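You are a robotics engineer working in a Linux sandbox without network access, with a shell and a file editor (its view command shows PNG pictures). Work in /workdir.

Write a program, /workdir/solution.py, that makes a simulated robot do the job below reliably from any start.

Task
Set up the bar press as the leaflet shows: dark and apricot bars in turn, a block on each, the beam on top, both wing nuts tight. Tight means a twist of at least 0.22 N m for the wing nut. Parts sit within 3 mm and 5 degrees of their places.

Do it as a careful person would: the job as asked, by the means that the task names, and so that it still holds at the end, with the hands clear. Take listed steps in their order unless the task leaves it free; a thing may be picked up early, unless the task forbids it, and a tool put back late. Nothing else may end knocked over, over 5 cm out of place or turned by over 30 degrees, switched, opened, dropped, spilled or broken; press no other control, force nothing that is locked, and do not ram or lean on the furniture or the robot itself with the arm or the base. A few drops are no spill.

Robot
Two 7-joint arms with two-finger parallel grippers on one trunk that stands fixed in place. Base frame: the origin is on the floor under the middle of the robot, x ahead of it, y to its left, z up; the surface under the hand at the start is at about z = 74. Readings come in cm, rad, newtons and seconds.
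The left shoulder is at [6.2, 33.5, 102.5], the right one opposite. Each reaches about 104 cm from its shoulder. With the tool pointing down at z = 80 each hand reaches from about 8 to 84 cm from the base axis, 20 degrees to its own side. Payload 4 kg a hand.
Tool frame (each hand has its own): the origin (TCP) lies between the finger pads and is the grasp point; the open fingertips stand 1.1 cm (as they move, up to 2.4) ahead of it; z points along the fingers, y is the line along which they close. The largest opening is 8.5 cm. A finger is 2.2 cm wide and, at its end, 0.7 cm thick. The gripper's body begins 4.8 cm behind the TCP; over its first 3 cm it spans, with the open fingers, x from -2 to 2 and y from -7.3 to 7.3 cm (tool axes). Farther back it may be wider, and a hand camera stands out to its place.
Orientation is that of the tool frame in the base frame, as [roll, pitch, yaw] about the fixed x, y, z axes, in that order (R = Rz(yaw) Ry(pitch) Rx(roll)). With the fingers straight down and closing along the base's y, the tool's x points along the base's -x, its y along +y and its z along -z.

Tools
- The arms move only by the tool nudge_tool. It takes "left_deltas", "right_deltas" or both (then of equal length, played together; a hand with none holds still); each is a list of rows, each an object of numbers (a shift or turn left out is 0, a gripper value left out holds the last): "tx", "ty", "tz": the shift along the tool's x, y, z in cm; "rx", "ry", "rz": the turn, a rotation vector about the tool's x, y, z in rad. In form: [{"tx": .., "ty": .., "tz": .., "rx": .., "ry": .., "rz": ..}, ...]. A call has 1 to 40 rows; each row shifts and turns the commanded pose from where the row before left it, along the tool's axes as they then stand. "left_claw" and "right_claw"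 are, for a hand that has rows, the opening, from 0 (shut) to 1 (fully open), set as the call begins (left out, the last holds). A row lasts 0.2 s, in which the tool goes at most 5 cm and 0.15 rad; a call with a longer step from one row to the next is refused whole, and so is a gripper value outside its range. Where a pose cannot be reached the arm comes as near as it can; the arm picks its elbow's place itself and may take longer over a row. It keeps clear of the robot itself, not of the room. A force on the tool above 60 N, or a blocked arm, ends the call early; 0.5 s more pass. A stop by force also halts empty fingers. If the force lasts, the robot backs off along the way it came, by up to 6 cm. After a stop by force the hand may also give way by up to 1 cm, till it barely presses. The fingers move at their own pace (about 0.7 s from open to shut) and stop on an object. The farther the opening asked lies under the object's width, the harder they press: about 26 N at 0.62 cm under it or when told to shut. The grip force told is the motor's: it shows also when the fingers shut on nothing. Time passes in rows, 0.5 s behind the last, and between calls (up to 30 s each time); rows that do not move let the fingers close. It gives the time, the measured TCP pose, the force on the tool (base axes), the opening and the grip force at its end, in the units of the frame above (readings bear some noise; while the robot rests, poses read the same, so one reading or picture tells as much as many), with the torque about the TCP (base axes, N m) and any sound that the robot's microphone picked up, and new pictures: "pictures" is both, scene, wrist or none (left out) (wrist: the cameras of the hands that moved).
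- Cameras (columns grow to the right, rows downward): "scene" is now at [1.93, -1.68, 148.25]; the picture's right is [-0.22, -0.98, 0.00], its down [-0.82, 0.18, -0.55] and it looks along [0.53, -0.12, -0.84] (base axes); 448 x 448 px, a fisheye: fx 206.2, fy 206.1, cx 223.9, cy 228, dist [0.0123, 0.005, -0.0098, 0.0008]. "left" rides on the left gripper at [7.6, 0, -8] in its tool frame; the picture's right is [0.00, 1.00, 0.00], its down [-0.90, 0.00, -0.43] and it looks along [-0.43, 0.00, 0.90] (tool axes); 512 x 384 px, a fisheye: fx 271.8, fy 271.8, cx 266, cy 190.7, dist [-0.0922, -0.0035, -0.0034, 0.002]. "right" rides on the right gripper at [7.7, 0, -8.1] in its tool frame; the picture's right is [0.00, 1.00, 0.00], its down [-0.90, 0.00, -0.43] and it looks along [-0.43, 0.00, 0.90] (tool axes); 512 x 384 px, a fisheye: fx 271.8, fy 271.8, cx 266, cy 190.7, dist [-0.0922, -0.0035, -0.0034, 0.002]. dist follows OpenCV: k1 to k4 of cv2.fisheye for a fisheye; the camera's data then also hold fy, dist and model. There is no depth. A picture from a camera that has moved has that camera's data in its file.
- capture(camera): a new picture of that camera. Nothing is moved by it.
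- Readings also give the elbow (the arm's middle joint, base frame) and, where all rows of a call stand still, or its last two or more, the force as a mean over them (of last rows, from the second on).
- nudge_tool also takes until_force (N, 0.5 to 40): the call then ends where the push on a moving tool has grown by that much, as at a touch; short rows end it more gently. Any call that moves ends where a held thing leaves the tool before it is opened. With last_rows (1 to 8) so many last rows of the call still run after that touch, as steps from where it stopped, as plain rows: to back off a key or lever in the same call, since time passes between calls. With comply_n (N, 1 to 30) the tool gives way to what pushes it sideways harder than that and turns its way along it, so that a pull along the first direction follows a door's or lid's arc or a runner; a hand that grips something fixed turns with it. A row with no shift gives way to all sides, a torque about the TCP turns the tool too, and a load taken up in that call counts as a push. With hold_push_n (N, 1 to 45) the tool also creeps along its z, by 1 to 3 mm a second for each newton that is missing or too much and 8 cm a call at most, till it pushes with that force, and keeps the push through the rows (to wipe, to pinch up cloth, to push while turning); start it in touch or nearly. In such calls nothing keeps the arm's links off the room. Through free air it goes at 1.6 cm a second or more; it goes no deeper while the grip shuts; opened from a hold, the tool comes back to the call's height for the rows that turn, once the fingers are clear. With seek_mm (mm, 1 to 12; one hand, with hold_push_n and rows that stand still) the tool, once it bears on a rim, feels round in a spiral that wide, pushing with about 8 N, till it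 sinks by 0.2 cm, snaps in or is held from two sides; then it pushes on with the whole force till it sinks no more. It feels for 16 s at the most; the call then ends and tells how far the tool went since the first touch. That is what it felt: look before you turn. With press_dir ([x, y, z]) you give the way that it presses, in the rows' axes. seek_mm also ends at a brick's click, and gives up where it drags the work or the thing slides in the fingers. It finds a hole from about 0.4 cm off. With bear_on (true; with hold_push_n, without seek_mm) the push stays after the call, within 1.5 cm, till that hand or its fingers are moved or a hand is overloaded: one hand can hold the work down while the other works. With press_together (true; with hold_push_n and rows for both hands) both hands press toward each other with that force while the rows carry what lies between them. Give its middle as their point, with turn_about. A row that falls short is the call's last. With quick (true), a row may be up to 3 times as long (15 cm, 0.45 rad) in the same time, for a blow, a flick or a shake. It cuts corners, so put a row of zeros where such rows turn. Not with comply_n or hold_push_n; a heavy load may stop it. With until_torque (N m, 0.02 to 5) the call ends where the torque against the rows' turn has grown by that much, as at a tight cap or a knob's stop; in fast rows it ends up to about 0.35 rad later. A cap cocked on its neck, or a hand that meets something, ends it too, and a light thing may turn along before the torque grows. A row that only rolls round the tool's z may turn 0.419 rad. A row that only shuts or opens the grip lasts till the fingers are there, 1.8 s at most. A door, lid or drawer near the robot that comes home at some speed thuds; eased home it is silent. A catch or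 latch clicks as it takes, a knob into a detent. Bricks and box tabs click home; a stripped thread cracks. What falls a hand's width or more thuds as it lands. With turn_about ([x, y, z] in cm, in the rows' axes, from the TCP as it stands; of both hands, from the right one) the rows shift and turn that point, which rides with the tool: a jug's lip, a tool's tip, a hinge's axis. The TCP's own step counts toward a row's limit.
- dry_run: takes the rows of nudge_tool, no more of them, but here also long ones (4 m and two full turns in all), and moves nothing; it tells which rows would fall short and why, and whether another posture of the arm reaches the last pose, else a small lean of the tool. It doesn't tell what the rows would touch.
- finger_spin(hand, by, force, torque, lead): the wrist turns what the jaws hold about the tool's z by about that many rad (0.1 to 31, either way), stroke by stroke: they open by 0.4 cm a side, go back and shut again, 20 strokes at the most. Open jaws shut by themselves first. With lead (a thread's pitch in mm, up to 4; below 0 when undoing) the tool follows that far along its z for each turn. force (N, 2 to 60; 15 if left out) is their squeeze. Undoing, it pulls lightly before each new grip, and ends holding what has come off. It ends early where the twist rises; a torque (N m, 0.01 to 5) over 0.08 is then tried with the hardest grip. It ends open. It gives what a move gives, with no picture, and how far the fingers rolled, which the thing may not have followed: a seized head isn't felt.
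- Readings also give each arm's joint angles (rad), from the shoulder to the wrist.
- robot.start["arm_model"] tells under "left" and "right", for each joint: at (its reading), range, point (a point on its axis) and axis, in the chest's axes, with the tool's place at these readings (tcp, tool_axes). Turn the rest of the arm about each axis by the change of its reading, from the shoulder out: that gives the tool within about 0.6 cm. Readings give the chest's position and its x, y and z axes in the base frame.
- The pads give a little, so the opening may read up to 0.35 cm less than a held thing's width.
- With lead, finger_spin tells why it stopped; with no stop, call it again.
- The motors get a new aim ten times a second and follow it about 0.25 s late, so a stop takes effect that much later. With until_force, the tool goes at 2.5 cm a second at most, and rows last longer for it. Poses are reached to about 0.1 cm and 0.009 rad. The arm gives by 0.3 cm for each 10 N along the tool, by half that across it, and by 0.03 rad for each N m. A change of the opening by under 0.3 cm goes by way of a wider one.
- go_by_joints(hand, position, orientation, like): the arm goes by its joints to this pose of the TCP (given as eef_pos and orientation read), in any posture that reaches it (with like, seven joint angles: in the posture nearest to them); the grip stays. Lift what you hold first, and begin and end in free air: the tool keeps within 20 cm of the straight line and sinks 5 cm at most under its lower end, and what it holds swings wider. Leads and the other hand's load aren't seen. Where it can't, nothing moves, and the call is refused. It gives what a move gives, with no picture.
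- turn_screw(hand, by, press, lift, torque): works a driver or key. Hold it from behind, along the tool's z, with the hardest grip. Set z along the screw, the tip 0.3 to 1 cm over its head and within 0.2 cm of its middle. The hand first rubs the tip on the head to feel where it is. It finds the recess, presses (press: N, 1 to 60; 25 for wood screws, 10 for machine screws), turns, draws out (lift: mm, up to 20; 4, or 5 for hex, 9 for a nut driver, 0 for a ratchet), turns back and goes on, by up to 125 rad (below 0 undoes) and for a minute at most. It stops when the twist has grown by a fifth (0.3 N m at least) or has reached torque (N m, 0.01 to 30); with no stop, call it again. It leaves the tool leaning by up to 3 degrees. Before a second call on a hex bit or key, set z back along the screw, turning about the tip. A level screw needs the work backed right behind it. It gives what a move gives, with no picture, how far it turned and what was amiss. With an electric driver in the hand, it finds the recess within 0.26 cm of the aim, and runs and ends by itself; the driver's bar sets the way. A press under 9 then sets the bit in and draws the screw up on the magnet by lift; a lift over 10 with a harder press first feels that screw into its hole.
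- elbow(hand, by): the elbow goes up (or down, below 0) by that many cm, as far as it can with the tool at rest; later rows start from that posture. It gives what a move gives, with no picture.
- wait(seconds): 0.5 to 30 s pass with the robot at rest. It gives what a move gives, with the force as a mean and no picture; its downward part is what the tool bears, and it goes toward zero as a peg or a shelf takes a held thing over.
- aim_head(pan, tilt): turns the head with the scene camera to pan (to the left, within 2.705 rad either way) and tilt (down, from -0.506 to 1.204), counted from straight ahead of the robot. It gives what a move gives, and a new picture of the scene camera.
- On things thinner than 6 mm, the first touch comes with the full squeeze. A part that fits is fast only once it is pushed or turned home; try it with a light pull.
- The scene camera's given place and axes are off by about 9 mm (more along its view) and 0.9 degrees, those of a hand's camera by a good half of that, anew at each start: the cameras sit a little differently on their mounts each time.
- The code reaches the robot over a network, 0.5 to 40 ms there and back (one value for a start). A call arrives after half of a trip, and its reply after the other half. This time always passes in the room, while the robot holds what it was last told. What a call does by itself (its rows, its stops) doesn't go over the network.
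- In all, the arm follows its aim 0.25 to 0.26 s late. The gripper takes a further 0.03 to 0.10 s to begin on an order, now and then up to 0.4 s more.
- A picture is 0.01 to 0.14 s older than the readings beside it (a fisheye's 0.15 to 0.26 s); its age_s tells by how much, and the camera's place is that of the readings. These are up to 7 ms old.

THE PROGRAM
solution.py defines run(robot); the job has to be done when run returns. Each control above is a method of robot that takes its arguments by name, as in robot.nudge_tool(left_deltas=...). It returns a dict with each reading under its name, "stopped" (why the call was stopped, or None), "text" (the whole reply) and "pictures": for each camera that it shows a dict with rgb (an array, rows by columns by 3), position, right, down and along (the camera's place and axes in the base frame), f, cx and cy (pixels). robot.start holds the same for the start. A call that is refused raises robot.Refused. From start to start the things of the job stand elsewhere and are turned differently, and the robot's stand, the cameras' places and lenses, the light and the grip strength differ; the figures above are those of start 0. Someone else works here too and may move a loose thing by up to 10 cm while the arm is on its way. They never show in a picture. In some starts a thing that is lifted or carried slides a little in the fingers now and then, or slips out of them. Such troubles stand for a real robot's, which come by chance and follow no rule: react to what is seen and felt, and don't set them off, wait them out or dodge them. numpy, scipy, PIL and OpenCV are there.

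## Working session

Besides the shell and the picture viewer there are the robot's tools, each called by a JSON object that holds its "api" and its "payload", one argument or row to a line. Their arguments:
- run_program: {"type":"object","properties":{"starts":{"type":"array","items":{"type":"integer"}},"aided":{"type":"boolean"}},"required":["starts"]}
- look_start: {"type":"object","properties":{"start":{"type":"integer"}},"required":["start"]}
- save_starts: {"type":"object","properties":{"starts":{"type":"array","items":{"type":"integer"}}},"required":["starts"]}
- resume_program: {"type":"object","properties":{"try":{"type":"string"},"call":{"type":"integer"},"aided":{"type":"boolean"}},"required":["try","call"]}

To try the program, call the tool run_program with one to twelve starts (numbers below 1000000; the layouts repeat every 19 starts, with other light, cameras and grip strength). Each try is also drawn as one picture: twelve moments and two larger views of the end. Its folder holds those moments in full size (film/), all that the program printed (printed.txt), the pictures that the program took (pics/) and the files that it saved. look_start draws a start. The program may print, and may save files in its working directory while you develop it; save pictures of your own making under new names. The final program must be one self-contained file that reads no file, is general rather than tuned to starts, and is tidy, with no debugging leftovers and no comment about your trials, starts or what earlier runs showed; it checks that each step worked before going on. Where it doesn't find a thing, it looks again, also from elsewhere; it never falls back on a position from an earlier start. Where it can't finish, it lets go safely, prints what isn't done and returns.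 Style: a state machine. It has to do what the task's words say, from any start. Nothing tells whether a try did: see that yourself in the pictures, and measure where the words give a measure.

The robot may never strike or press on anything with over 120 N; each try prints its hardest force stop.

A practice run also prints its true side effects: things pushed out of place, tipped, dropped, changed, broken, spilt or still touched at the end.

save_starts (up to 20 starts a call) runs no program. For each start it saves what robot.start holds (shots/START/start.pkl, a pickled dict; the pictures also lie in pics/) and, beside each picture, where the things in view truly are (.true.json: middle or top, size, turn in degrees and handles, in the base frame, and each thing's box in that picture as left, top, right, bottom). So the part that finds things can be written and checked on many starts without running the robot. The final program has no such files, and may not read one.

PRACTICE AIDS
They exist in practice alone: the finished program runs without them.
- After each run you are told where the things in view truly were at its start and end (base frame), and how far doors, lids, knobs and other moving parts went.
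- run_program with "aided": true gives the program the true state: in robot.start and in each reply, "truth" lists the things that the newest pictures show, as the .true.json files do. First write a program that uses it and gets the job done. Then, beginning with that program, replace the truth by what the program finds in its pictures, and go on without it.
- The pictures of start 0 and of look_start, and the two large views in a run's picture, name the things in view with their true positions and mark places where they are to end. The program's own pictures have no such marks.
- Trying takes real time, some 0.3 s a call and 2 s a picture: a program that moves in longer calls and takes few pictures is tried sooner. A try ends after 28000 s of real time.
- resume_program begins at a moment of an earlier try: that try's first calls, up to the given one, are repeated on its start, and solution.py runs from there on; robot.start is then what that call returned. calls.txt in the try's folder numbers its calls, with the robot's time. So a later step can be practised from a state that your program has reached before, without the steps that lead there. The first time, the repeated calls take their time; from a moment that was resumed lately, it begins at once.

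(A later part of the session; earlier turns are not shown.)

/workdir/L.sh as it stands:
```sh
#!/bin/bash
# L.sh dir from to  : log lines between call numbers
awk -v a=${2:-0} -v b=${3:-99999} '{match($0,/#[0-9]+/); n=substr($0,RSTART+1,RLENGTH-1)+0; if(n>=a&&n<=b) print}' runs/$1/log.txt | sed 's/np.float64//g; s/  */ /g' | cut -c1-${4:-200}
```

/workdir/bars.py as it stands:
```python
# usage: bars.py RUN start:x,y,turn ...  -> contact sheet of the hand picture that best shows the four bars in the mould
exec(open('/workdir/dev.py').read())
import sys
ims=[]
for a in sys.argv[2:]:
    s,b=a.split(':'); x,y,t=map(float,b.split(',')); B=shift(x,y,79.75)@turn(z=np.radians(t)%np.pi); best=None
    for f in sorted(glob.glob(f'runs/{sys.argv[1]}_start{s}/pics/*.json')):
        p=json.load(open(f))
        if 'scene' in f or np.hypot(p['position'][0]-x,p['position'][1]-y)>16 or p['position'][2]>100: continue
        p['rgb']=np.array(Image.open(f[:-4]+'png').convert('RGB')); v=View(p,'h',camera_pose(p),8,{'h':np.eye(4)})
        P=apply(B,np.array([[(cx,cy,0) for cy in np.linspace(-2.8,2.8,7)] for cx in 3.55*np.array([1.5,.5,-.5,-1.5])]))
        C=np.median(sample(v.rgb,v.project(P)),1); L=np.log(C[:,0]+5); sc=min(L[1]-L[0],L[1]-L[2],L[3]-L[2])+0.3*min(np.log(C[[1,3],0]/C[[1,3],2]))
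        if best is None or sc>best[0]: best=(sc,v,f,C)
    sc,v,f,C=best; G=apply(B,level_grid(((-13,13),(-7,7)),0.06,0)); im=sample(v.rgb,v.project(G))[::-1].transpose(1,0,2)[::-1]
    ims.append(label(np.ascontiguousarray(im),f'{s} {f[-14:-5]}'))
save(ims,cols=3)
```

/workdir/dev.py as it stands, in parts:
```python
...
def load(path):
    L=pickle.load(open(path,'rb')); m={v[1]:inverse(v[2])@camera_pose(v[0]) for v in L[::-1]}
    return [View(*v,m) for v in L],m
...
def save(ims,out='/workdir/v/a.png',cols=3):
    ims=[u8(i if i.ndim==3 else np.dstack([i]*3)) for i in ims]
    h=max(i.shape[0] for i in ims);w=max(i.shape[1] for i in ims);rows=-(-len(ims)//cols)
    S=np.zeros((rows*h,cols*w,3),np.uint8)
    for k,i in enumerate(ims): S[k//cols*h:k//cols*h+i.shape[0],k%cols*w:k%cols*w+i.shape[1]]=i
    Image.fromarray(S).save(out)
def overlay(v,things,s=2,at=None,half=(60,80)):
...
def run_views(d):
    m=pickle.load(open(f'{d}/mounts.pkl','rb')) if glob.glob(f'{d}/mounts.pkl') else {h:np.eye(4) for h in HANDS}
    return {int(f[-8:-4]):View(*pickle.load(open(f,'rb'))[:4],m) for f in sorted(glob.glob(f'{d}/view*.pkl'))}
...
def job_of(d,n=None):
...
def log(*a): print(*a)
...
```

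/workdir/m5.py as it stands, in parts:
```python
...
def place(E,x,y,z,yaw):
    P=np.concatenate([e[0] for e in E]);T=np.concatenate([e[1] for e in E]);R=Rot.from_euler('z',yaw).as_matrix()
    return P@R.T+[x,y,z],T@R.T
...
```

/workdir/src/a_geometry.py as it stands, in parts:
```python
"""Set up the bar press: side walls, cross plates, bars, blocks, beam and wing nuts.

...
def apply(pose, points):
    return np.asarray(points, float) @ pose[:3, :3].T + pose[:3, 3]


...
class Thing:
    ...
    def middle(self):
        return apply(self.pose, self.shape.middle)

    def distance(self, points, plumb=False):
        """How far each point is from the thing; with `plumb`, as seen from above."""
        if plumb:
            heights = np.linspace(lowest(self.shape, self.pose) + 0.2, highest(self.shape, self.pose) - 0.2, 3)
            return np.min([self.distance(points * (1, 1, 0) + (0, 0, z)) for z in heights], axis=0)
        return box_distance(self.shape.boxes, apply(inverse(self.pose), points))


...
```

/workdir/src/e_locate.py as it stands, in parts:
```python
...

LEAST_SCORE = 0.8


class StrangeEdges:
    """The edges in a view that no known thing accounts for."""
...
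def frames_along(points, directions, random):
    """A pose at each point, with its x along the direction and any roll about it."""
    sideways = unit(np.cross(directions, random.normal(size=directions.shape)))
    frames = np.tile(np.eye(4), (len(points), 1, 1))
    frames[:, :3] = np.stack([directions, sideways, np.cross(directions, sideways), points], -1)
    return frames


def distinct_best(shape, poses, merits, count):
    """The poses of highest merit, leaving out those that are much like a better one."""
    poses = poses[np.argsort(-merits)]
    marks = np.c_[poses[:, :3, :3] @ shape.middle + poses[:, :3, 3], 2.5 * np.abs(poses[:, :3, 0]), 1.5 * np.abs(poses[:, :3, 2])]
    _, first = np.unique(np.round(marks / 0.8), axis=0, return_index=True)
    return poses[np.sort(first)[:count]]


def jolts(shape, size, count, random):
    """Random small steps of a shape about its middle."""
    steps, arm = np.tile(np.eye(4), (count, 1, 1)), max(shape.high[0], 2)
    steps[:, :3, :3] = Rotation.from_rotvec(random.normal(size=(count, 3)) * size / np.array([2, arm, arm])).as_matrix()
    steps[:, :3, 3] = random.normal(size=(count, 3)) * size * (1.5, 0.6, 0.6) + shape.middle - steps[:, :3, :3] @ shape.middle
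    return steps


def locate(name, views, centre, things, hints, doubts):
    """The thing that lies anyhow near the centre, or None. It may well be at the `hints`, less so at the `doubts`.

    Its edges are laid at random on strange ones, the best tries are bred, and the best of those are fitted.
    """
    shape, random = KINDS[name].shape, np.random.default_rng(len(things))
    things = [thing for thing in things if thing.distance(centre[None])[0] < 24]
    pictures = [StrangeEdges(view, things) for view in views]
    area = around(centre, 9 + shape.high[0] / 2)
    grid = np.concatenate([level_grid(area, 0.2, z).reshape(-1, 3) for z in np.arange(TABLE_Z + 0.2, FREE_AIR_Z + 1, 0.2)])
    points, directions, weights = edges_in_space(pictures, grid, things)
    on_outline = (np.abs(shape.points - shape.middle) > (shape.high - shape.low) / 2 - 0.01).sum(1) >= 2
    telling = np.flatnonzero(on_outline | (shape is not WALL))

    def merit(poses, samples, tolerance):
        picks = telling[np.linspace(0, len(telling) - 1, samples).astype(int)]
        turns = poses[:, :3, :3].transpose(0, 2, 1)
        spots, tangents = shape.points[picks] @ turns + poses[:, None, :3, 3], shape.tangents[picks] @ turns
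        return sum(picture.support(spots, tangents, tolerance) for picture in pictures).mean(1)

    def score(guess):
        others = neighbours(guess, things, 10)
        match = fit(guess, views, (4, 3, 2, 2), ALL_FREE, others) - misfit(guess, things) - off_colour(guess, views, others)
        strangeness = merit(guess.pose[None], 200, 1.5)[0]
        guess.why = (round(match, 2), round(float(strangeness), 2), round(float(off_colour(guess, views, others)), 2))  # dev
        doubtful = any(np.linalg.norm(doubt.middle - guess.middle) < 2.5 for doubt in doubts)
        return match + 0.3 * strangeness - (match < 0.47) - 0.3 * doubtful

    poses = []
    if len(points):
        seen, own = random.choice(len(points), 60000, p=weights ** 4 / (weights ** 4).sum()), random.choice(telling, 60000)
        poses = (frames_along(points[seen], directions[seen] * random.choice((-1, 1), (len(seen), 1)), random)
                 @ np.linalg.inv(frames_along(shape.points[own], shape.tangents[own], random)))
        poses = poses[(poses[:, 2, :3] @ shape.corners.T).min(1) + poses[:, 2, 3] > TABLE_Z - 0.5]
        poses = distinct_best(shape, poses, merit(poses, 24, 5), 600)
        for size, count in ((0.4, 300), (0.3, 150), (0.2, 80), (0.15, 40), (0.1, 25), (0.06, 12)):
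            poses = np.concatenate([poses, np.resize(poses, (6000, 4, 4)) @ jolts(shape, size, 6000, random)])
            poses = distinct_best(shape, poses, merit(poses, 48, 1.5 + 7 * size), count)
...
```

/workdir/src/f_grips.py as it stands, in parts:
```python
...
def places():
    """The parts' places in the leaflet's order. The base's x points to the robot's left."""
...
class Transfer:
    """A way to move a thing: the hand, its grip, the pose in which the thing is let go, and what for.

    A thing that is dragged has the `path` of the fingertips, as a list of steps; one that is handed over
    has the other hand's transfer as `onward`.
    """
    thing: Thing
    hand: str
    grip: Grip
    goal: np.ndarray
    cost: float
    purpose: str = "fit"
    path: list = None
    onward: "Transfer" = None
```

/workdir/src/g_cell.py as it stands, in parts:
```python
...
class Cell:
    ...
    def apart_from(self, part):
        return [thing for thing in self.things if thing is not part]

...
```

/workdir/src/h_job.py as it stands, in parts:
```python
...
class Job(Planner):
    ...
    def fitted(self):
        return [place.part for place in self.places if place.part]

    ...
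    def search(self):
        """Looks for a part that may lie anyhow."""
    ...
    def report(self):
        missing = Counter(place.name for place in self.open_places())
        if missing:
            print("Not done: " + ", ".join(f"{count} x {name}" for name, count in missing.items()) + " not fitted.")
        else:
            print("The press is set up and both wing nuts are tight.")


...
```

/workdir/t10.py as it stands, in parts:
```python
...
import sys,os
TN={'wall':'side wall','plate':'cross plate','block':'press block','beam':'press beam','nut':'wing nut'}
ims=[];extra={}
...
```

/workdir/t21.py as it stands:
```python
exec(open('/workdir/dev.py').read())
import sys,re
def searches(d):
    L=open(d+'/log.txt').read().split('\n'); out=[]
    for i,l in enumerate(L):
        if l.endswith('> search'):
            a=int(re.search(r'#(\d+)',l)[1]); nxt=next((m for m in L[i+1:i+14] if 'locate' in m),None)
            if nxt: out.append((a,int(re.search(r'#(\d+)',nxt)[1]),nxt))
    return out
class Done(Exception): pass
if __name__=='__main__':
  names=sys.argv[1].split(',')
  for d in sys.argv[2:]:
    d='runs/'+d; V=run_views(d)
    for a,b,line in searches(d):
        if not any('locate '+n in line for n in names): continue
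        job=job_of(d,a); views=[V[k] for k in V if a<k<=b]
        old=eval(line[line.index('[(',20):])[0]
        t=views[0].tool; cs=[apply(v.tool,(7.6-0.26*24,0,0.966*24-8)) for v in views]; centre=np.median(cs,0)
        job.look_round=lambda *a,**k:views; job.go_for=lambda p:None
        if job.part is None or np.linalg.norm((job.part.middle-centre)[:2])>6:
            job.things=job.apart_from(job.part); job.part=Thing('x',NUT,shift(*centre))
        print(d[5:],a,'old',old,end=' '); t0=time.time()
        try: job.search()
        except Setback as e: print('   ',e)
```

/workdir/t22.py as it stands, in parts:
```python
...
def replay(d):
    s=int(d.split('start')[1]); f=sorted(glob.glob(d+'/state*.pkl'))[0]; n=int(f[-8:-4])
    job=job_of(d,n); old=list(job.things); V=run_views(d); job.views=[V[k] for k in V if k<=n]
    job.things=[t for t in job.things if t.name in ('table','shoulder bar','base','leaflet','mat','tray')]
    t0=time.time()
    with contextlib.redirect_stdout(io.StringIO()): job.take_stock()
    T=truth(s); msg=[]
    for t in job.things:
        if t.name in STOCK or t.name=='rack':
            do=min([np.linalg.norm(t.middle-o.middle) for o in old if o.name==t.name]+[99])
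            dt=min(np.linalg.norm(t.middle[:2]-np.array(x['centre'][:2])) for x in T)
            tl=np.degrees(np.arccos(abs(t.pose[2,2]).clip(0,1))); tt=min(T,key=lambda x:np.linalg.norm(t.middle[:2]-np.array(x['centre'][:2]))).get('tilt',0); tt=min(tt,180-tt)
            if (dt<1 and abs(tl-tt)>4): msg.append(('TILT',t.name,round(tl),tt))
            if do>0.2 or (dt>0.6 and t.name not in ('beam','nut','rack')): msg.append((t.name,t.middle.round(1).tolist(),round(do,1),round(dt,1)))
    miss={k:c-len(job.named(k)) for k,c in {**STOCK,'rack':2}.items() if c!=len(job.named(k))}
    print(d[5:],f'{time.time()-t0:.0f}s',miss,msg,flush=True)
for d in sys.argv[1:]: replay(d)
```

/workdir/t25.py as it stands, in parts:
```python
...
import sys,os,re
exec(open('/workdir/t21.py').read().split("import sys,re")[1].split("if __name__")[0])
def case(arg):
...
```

View /workdir/v/a.png

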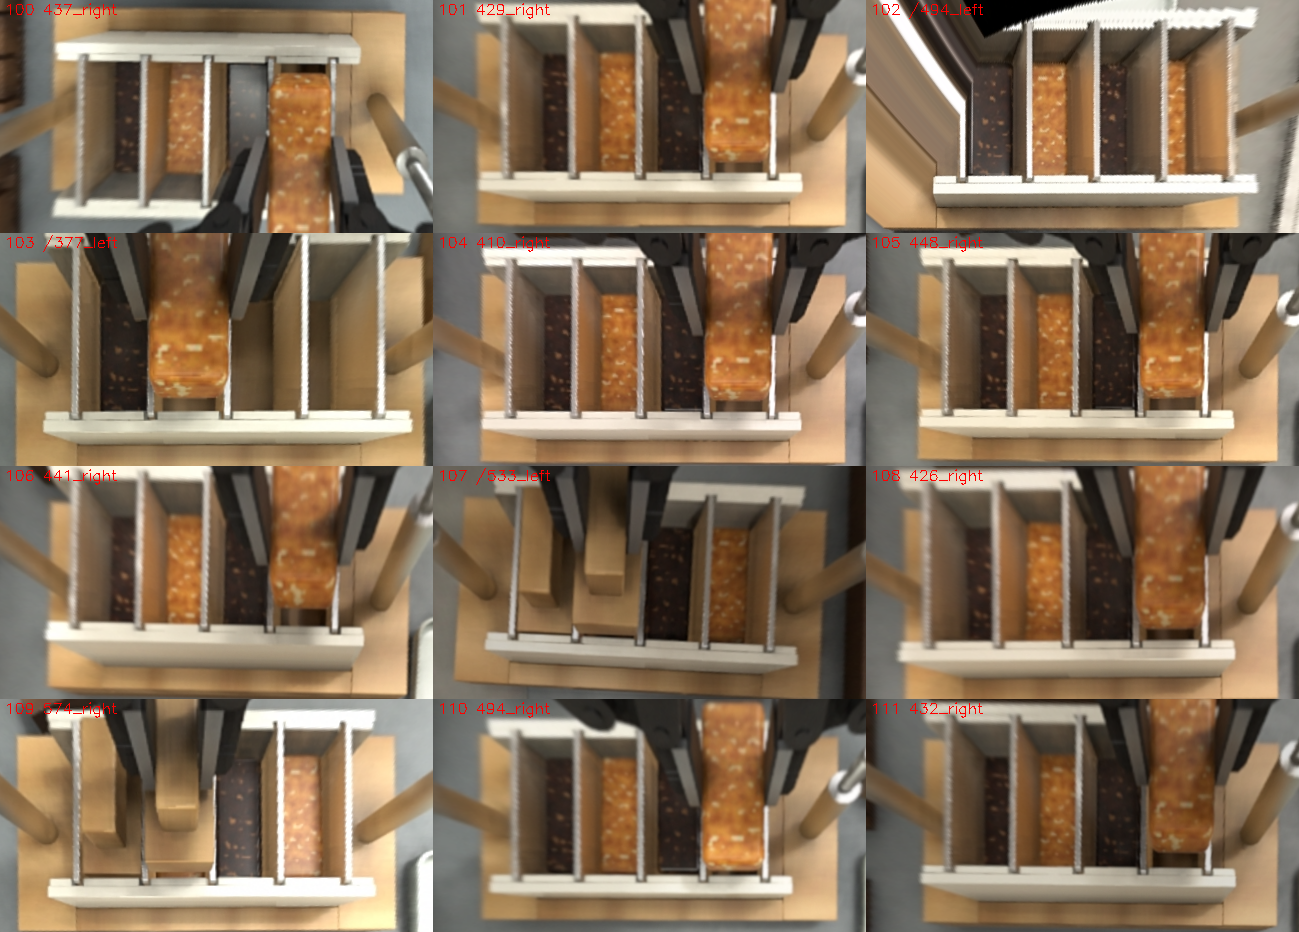

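```bash
cd /workdir; (timeout 500 python t21.py plate 036_start56 > /tmp/a.txt 2>&1 &); timeout 500 python t21.py plate 036_start57 > /tmp/b.txt 2>&1; sleep 20; cut -c1-330 /tmp/a.txt /tmp/b.txt
```

```text
036_start56 381 old (12, 1.45, 0.72, 2.44, 0.0, [44.4, 19.7, 77.7])   locate plate 1 [(12, 1.45, 0.72, 2.44, 0.0, [44.4, 19.7, 77.7]), (7, 1.45, 0.72, 2.43, 0.0, [44.4, 19.7, 77.7]), (8, 1.45, 0.73, 2.42, 0.0, [44.4, 19.7, 77.7])]
036_start56 417 old (7, 1.44, 0.81, 2.11, 0.0, [44.0, -8.9, 75.3])   locate plate 2 [(4, -0.51, 0.22, 0.91, 0.0, [42.2, 1.4, 76.9]), (13, -0.54, -0.17, 2.1, 0.0, [44.1, -3.4, 75.3]), (12, -0.54, -0.17, 2.08, 0.0, [44.0, -10.2, 75.3])]
    no plate is to be seen
036_start56 569 old (1, -0.24, 0.44, 1.07, 0.0, [44.5, -9.8, 75.2])   locate plate 0 [(9, -0.87, -0.3, 1.42, 0.0, [43.7, 0.1, 76.0]), (10, -0.96, -0.38, 1.4, 0.0, [43.6, -1.5, 76.0]), (8, -1.07, -0.52, 1.49, 0.0, [43.6, -1.3, 76.0])]
    no plate is to be seen
036_start56 620 old (0, -0.02, 0.43, 1.86, 0.0, [58.1, -31.1, 77.2])   locate plate 0 [(0, -0.02, 0.43, 1.86, 0.0, [58.1, -31.1, 77.2]), (8, -0.03, 0.44, 1.77, 0.0, [58.0, -31.7, 77.2]), (10, -0.04, 0.43, 1.79, 0.0, [58.0, -30.8, 77.2])]
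    no plate is to be seen
036_start56 661 old (0, -0.15, 0.43, 1.42, 0.0, [58.0, -33.8, 77.2])   locate plate 0 [(0, -0.15, 0.43, 1.42, 0.0, [58.0, -33.8, 77.2]), (3, -0.16, 0.42, 1.42, 0.0, [58.0, -35.8, 77.2]), (5, -0.16, 0.4, 1.44, 0.0, [58.0, -34.6, 77.3])]
    no plate is to be seen
036_start56 683 old (3, 1.02, 0.59, 1.43, 0.0, [58.4, -37.2, 77.1])   locate plate 0 [(3, 1.02, 0.59, 1.43, 0.0, [58.4, -37.2, 77.1]), (7, 1.01, 0.57, 1.45, 0.0, [58.4, -37.2, 77.1]), (4, 1.0, 0.59, 1.38, 0.0, [58.4, -36.6, 77.1])]
036_start56 708 old (6, 1.04, 0.51, 1.78, 0.0, [63.4, -42.8, 77.6])   locate plate 0 [(6, 1.04, 0.51, 1.78, 0.0, [63.4, -42.8, 77.6]), (0, 1.03, 0.5, 1.76, 0.0, [63.4, -42.8, 77.6]), (2, 1.02, 0.5, 1.74, 0.0, [63.4, -42.8, 77.6])]
036_start56 735 old (5, -1.02, -0.55, 1.76, 0.0, [57.5, -33.4, 74.5])   locate plate 0 [(5, -1.51, -1.04, 1.76, 0.0, [57.5, -33.4, 74.5]), (2, -1.56, -1.09, 1.75, 0.0, [57.5, -33.0, 74.5]), (6, -1.61, -1.11, 1.65, 0.0, [57.7, -33.4, 74.5])]
    no plate is to be seen
036_start56 776 old (9, -0.02, 0.42, 1.87, 0.0, [58.1, -36.1, 77.6])   locate plate 0 [(9, -0.02, 0.42, 1.87, 0.0, [58.1, -36.1, 77.6]), (1, -0.05, 0.38, 1.9, 0.0, [58.1, -37.7, 77.6]), (0, -0.08, 0.37, 1.85, 0.0, [58.1, -37.9, 77.6])]
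    no plate is to be seen
036_start56 798 old (5, -0.4, 0.34, 0.88, 0.0, [63.2, -44.7, 75.0])   locate plate 0 [(11, -0.87, -0.12, 0.85, 0.0, [63.1, -44.7, 74.9]), (3, -0.89, -0.14, 0.86, 0.0, [62.9, -44.7, 74.9]), (4, -0.89, -0.14, 0.84, 0.0, [63.0, -44.7, 75.0])]
    no plate is to be seen
036_start56 819 old (8, 0.92, 0.48, 1.49, 0.0, [58.7, -37.4, 77.3])   locate plate 0 [(8, 0.92, 0.48, 1.49, 0.0, [58.7, -37.4, 77.3]), (0, 0.9, 0.48, 1.41, 0.0, [58.9, -36.4, 77.6]), (4, -0.09, 0.46, 1.53, 0.0, [58.8, -37.8, 77.3])]
036_start56 867 old (9, -0.07, 0.45, 1.59, 0.0, [58.0, -26.3, 76.2])   locate plate 0 [(3, -0.26, 0.35, 1.32, 0.0, [58.0, -33.0, 77.3]), (2, -0.43, 0.14, 1.42, 0.0, [58.0, -28.6, 77.2]), (0, -0.53, -0.03, 1.66, 0.0, [58.1, -27.3, 76.5])]
    no plate is to be seen
036_start56 909 old (2, -0.14, 0.39, 1.56, 0.0, [44.9, -12.3, 79.2])   locate plate 0 [(2, -0.14, 0.39, 1.56, 0.0, [44.9, -12.3, 79.2]), (1, -0.18, 0.35, 1.57, 0.0, [44.9, -12.3, 79.2]), (0, -0.25, 0.35, 1.35, 0.0, [44.7, -12.2, 78.8])]
    no plate is to be seen
036_start57 186 old (4, 1.23, 0.67, 1.86, 0.0, [56.2, 18.8, 78.6])   locate plate 0 [(4, 1.23, 0.67, 1.86, 0.0, [56.2, 18.8, 78.6]), (6, 1.23, 0.67, 1.86, 0.0, [56.2, 18.8, 78.6]), (10, 1.21, 0.61, 1.99, 0.0, [56.5, 18.8, 78.6])]
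036_start57 251 old (3, 1.26, 0.68, 1.94, 0.0, [47.9, 18.7, 79.7])   locate plate 0 [(3, 1.26, 0.68, 1.94, 0.0, [47.9, 18.7, 79.7]), (5, 1.24, 0.67, 1.91, 0.0, [47.8, 18.7, 79.7]), (4, 1.24, 0.67, 1.9, 0.0, [47.8, 18.7, 79.7])]
036_start57 342 old (6, 1.26, 0.71, 1.82, 0.0, [46.0, 18.8, 78.7])   locate plate 0 [(6, 1.26, 0.71, 1.82, 0.0, [46.0, 18.8, 78.7]), (3, 1.25, 0.71, 1.81, 0.0, [46.0, 18.8, 78.7]), (2, 1.25, 0.7, 1.82, 0.0, [46.0, 18.8, 78.7])]
036_start57 365 old (4, 1.98, 0.96, 3.4, 0.0, [44.3, 19.3, 77.1])   locate plate 0 [(4, 1.98, 0.96, 3.4, 0.0, [44.3, 19.3, 77.1]), (6, 1.98, 0.95, 3.4, 0.0, [44.3, 19.3, 77.1]), (0, 1.97, 0.96, 3.4, 0.0, [44.3, 19.3, 77.1])]
036_start57 389 old (9, 1.96, 0.95, 3.36, 0.0, [44.3, 19.3, 77.1])   locate plate 0 [(9, 1.96, 0.95, 3.36, 0.0, [44.3, 19.3, 77.1]), (8, 1.96, 0.95, 3.36, 0.0, [44.3, 19.3, 77.1]), (4, 1.96, 0.95, 3.36, 0.0, [44.3, 19.3, 77.1])]
036_start57 413 old (7, 1.92, 0.94, 3.28, 0.0, [44.3, 19.3, 77.1])   locate plate 0 [(7, 1.92, 0.94, 3.28, 0.0, [44.3, 19.3, 77.1]), (1, 1.91, 0.93, 3.27, 0.0, [44.3, 19.3, 77.1]), (0, 1.91, 0.93, 3.27, 0.0, [44.3, 19.3, 77.1])]
036_start57 501 old (0, 1.29, 0.73, 1.86, 0.0, [49.7, 18.5, 77.7])   locate plate 1 [(0, 1.29, 0.73, 1.86, 0.0, [49.7, 18.5, 77.7]), (4, 1.24, 0.66, 1.95, 0.0, [50.0, 18.6, 77.7]), (5, 1.23, 0.65, 1.95, 0.0, [50.0, 18.7, 77.7])]
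036_start57 542 old (6, -0.2, 0.34, 1.53, 0.0, [48.0, 19.8, 77.1])   locate plate 0 [(6, -0.2, 0.34, 1.53, 0.0, [48.0, 19.8, 77.1]), (9, -0.21, 0.33, 1.52, 0.0, [48.0, 19.9, 77.1]), (10, -0.21, 0.33, 1.51, 0.0, [51.4, 19.8, 77.1])]
    no plate is to be seen
036_start57 584 old (5, 1.05, 0.61, 1.47, 0.0, [48.8, 21.3, 75.7])   locate plate 0 [(7, -0.24, 0.4, 1.2, 0.0, [34.8, 23.3, 74.5]), (11, -0.25, 0.4, 1.16, 0.0, [34.8, 24.4, 74.5]), (10, -0.33, 0.33, 1.16, 0.0, [34.7, 21.8, 74.4])]
    no plate is to be seen
036_start57 612 old (2, -0.17, 0.38, 1.5, 0.0, [51.4, 17.8, 77.0])   locate plate 0 [(2, -0.17, 0.38, 1.5, 0.0, [51.4, 17.8, 77.0]), (4, -0.18, 0.37, 1.49, 0.0, [51.4, 17.7, 77.0]), (5, -0.19, 0.36, 1.5, 0.0, [51.4, 19.8, 77.1])]
    no plate is to be seen
036_start57 653 old (11, 0.97, 0.57, 1.32, 0.0, [49.0, 21.3, 75.8])   locate plate 0 [(4, -0.51, 0.1, 1.32, 0.0, [48.3, 21.3, 75.8]), (11, -0.52, 0.08, 1.32, 0.0, [49.0, 21.3, 75.8]), (6, -0.52, 0.08, 1.33, 0.0, [48.3, 21.3, 75.8])]
    no plate is to be seen
036_start57 681 old (2, -0.14, 0.38, 1.6, 0.0, [51.5, 19.8, 76.8])   locate plate 0 [(2, -0.14, 0.38, 1.6, 0.0, [51.5, 19.8, 76.8]), (4, -0.16, 0.37, 1.56, 0.0, [51.4, 19.8, 76.8]), (1, -0.18, 0.43, 1.31, 0.0, [54.9, 16.8, 76.6])]
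    no plate is to be seen
036_start57 722 old (4, 1.01, 0.61, 1.32, 0.0, [50.4, 21.3, 75.8])   locate plate 0 [(0, -0.46, 0.13, 1.36, 0.0, [48.4, 21.4, 75.8]), (2, -0.47, 0.13, 1.32, 0.0, [50.4, 21.3, 75.8]), (4, -0.47, 0.13, 1.32, 0.0, [50.4, 21.3, 75.8])]
    no plate is to be seen
036_start57 748 old (7, -0.16, 0.41, 1.43, 0.0, [55.0, 19.8, 76.4])   locate plate 0 [(7, -0.16, 0.41, 1.43, 0.0, [55.0, 19.8, 76.4]), (9, -0.17, 0.39, 1.49, 0.0, [48.1, 20.1, 76.5]), (1, -0.18, 0.36, 1.56, 0.0, [51.5, 19.8, 76.8])]
    no plate is to be seen
036_start57 789 old (6, 0.97, 0.55, 1.37, 0.0, [50.4, 21.2, 75.8])   locate plate 0 [(6, -0.52, 0.07, 1.37, 0.0, [50.4, 21.2, 75.8]), (2, -0.52, 0.07, 1.37, 0.0, [50.4, 21.3, 75.8]), (10, -0.54, 0.06, 1.35, 0.0, [48.4, 21.3, 75.8])]
    no plate is to be seen
036_start57 815 old (10, -0.12, 0.39, 1.63, 0.0, [48.0, 20.0, 76.6])   locate plate 0 [(10, -0.12, 0.39, 1.63, 0.0, [48.0, 20.0, 76.6]), (8, -0.14, 0.39, 1.55, 0.0, [54.9, 17.3, 76.5]), (3, -0.17, 0.4, 1.44, 0.0, [44.6, 20.3, 76.6])]
    no plate is to be seen
036_start57 868 old (3, 1.21, 0.69, 1.72, 0.0, [81.4, -8.2, 76.2])   locate plate 0 [(3, 1.21, 0.69, 1.72, 0.0, [81.4, -8.2, 76.2]), (11, 1.21, 0.7, 1.71, 0.0, [81.4, -8.2, 76.2]), (4, 1.21, 0.69, 1.71, 0.0, [81.4, -8.2, 76.2])]
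036_start57 915 old (1, 1.2, 0.71, 1.64, 0.0, [81.2, -3.5, 76.2])   locate plate 0 [(1, 1.2, 0.71, 1.64, 0.0, [81.2, -3.5, 76.2]), (5, 1.19, 0.69, 1.64, 0.0, [81.2, -3.5, 76.2]), (10, 1.18, 0.68, 1.65, 0.0, [81.2, -3.5, 76.2])]
```

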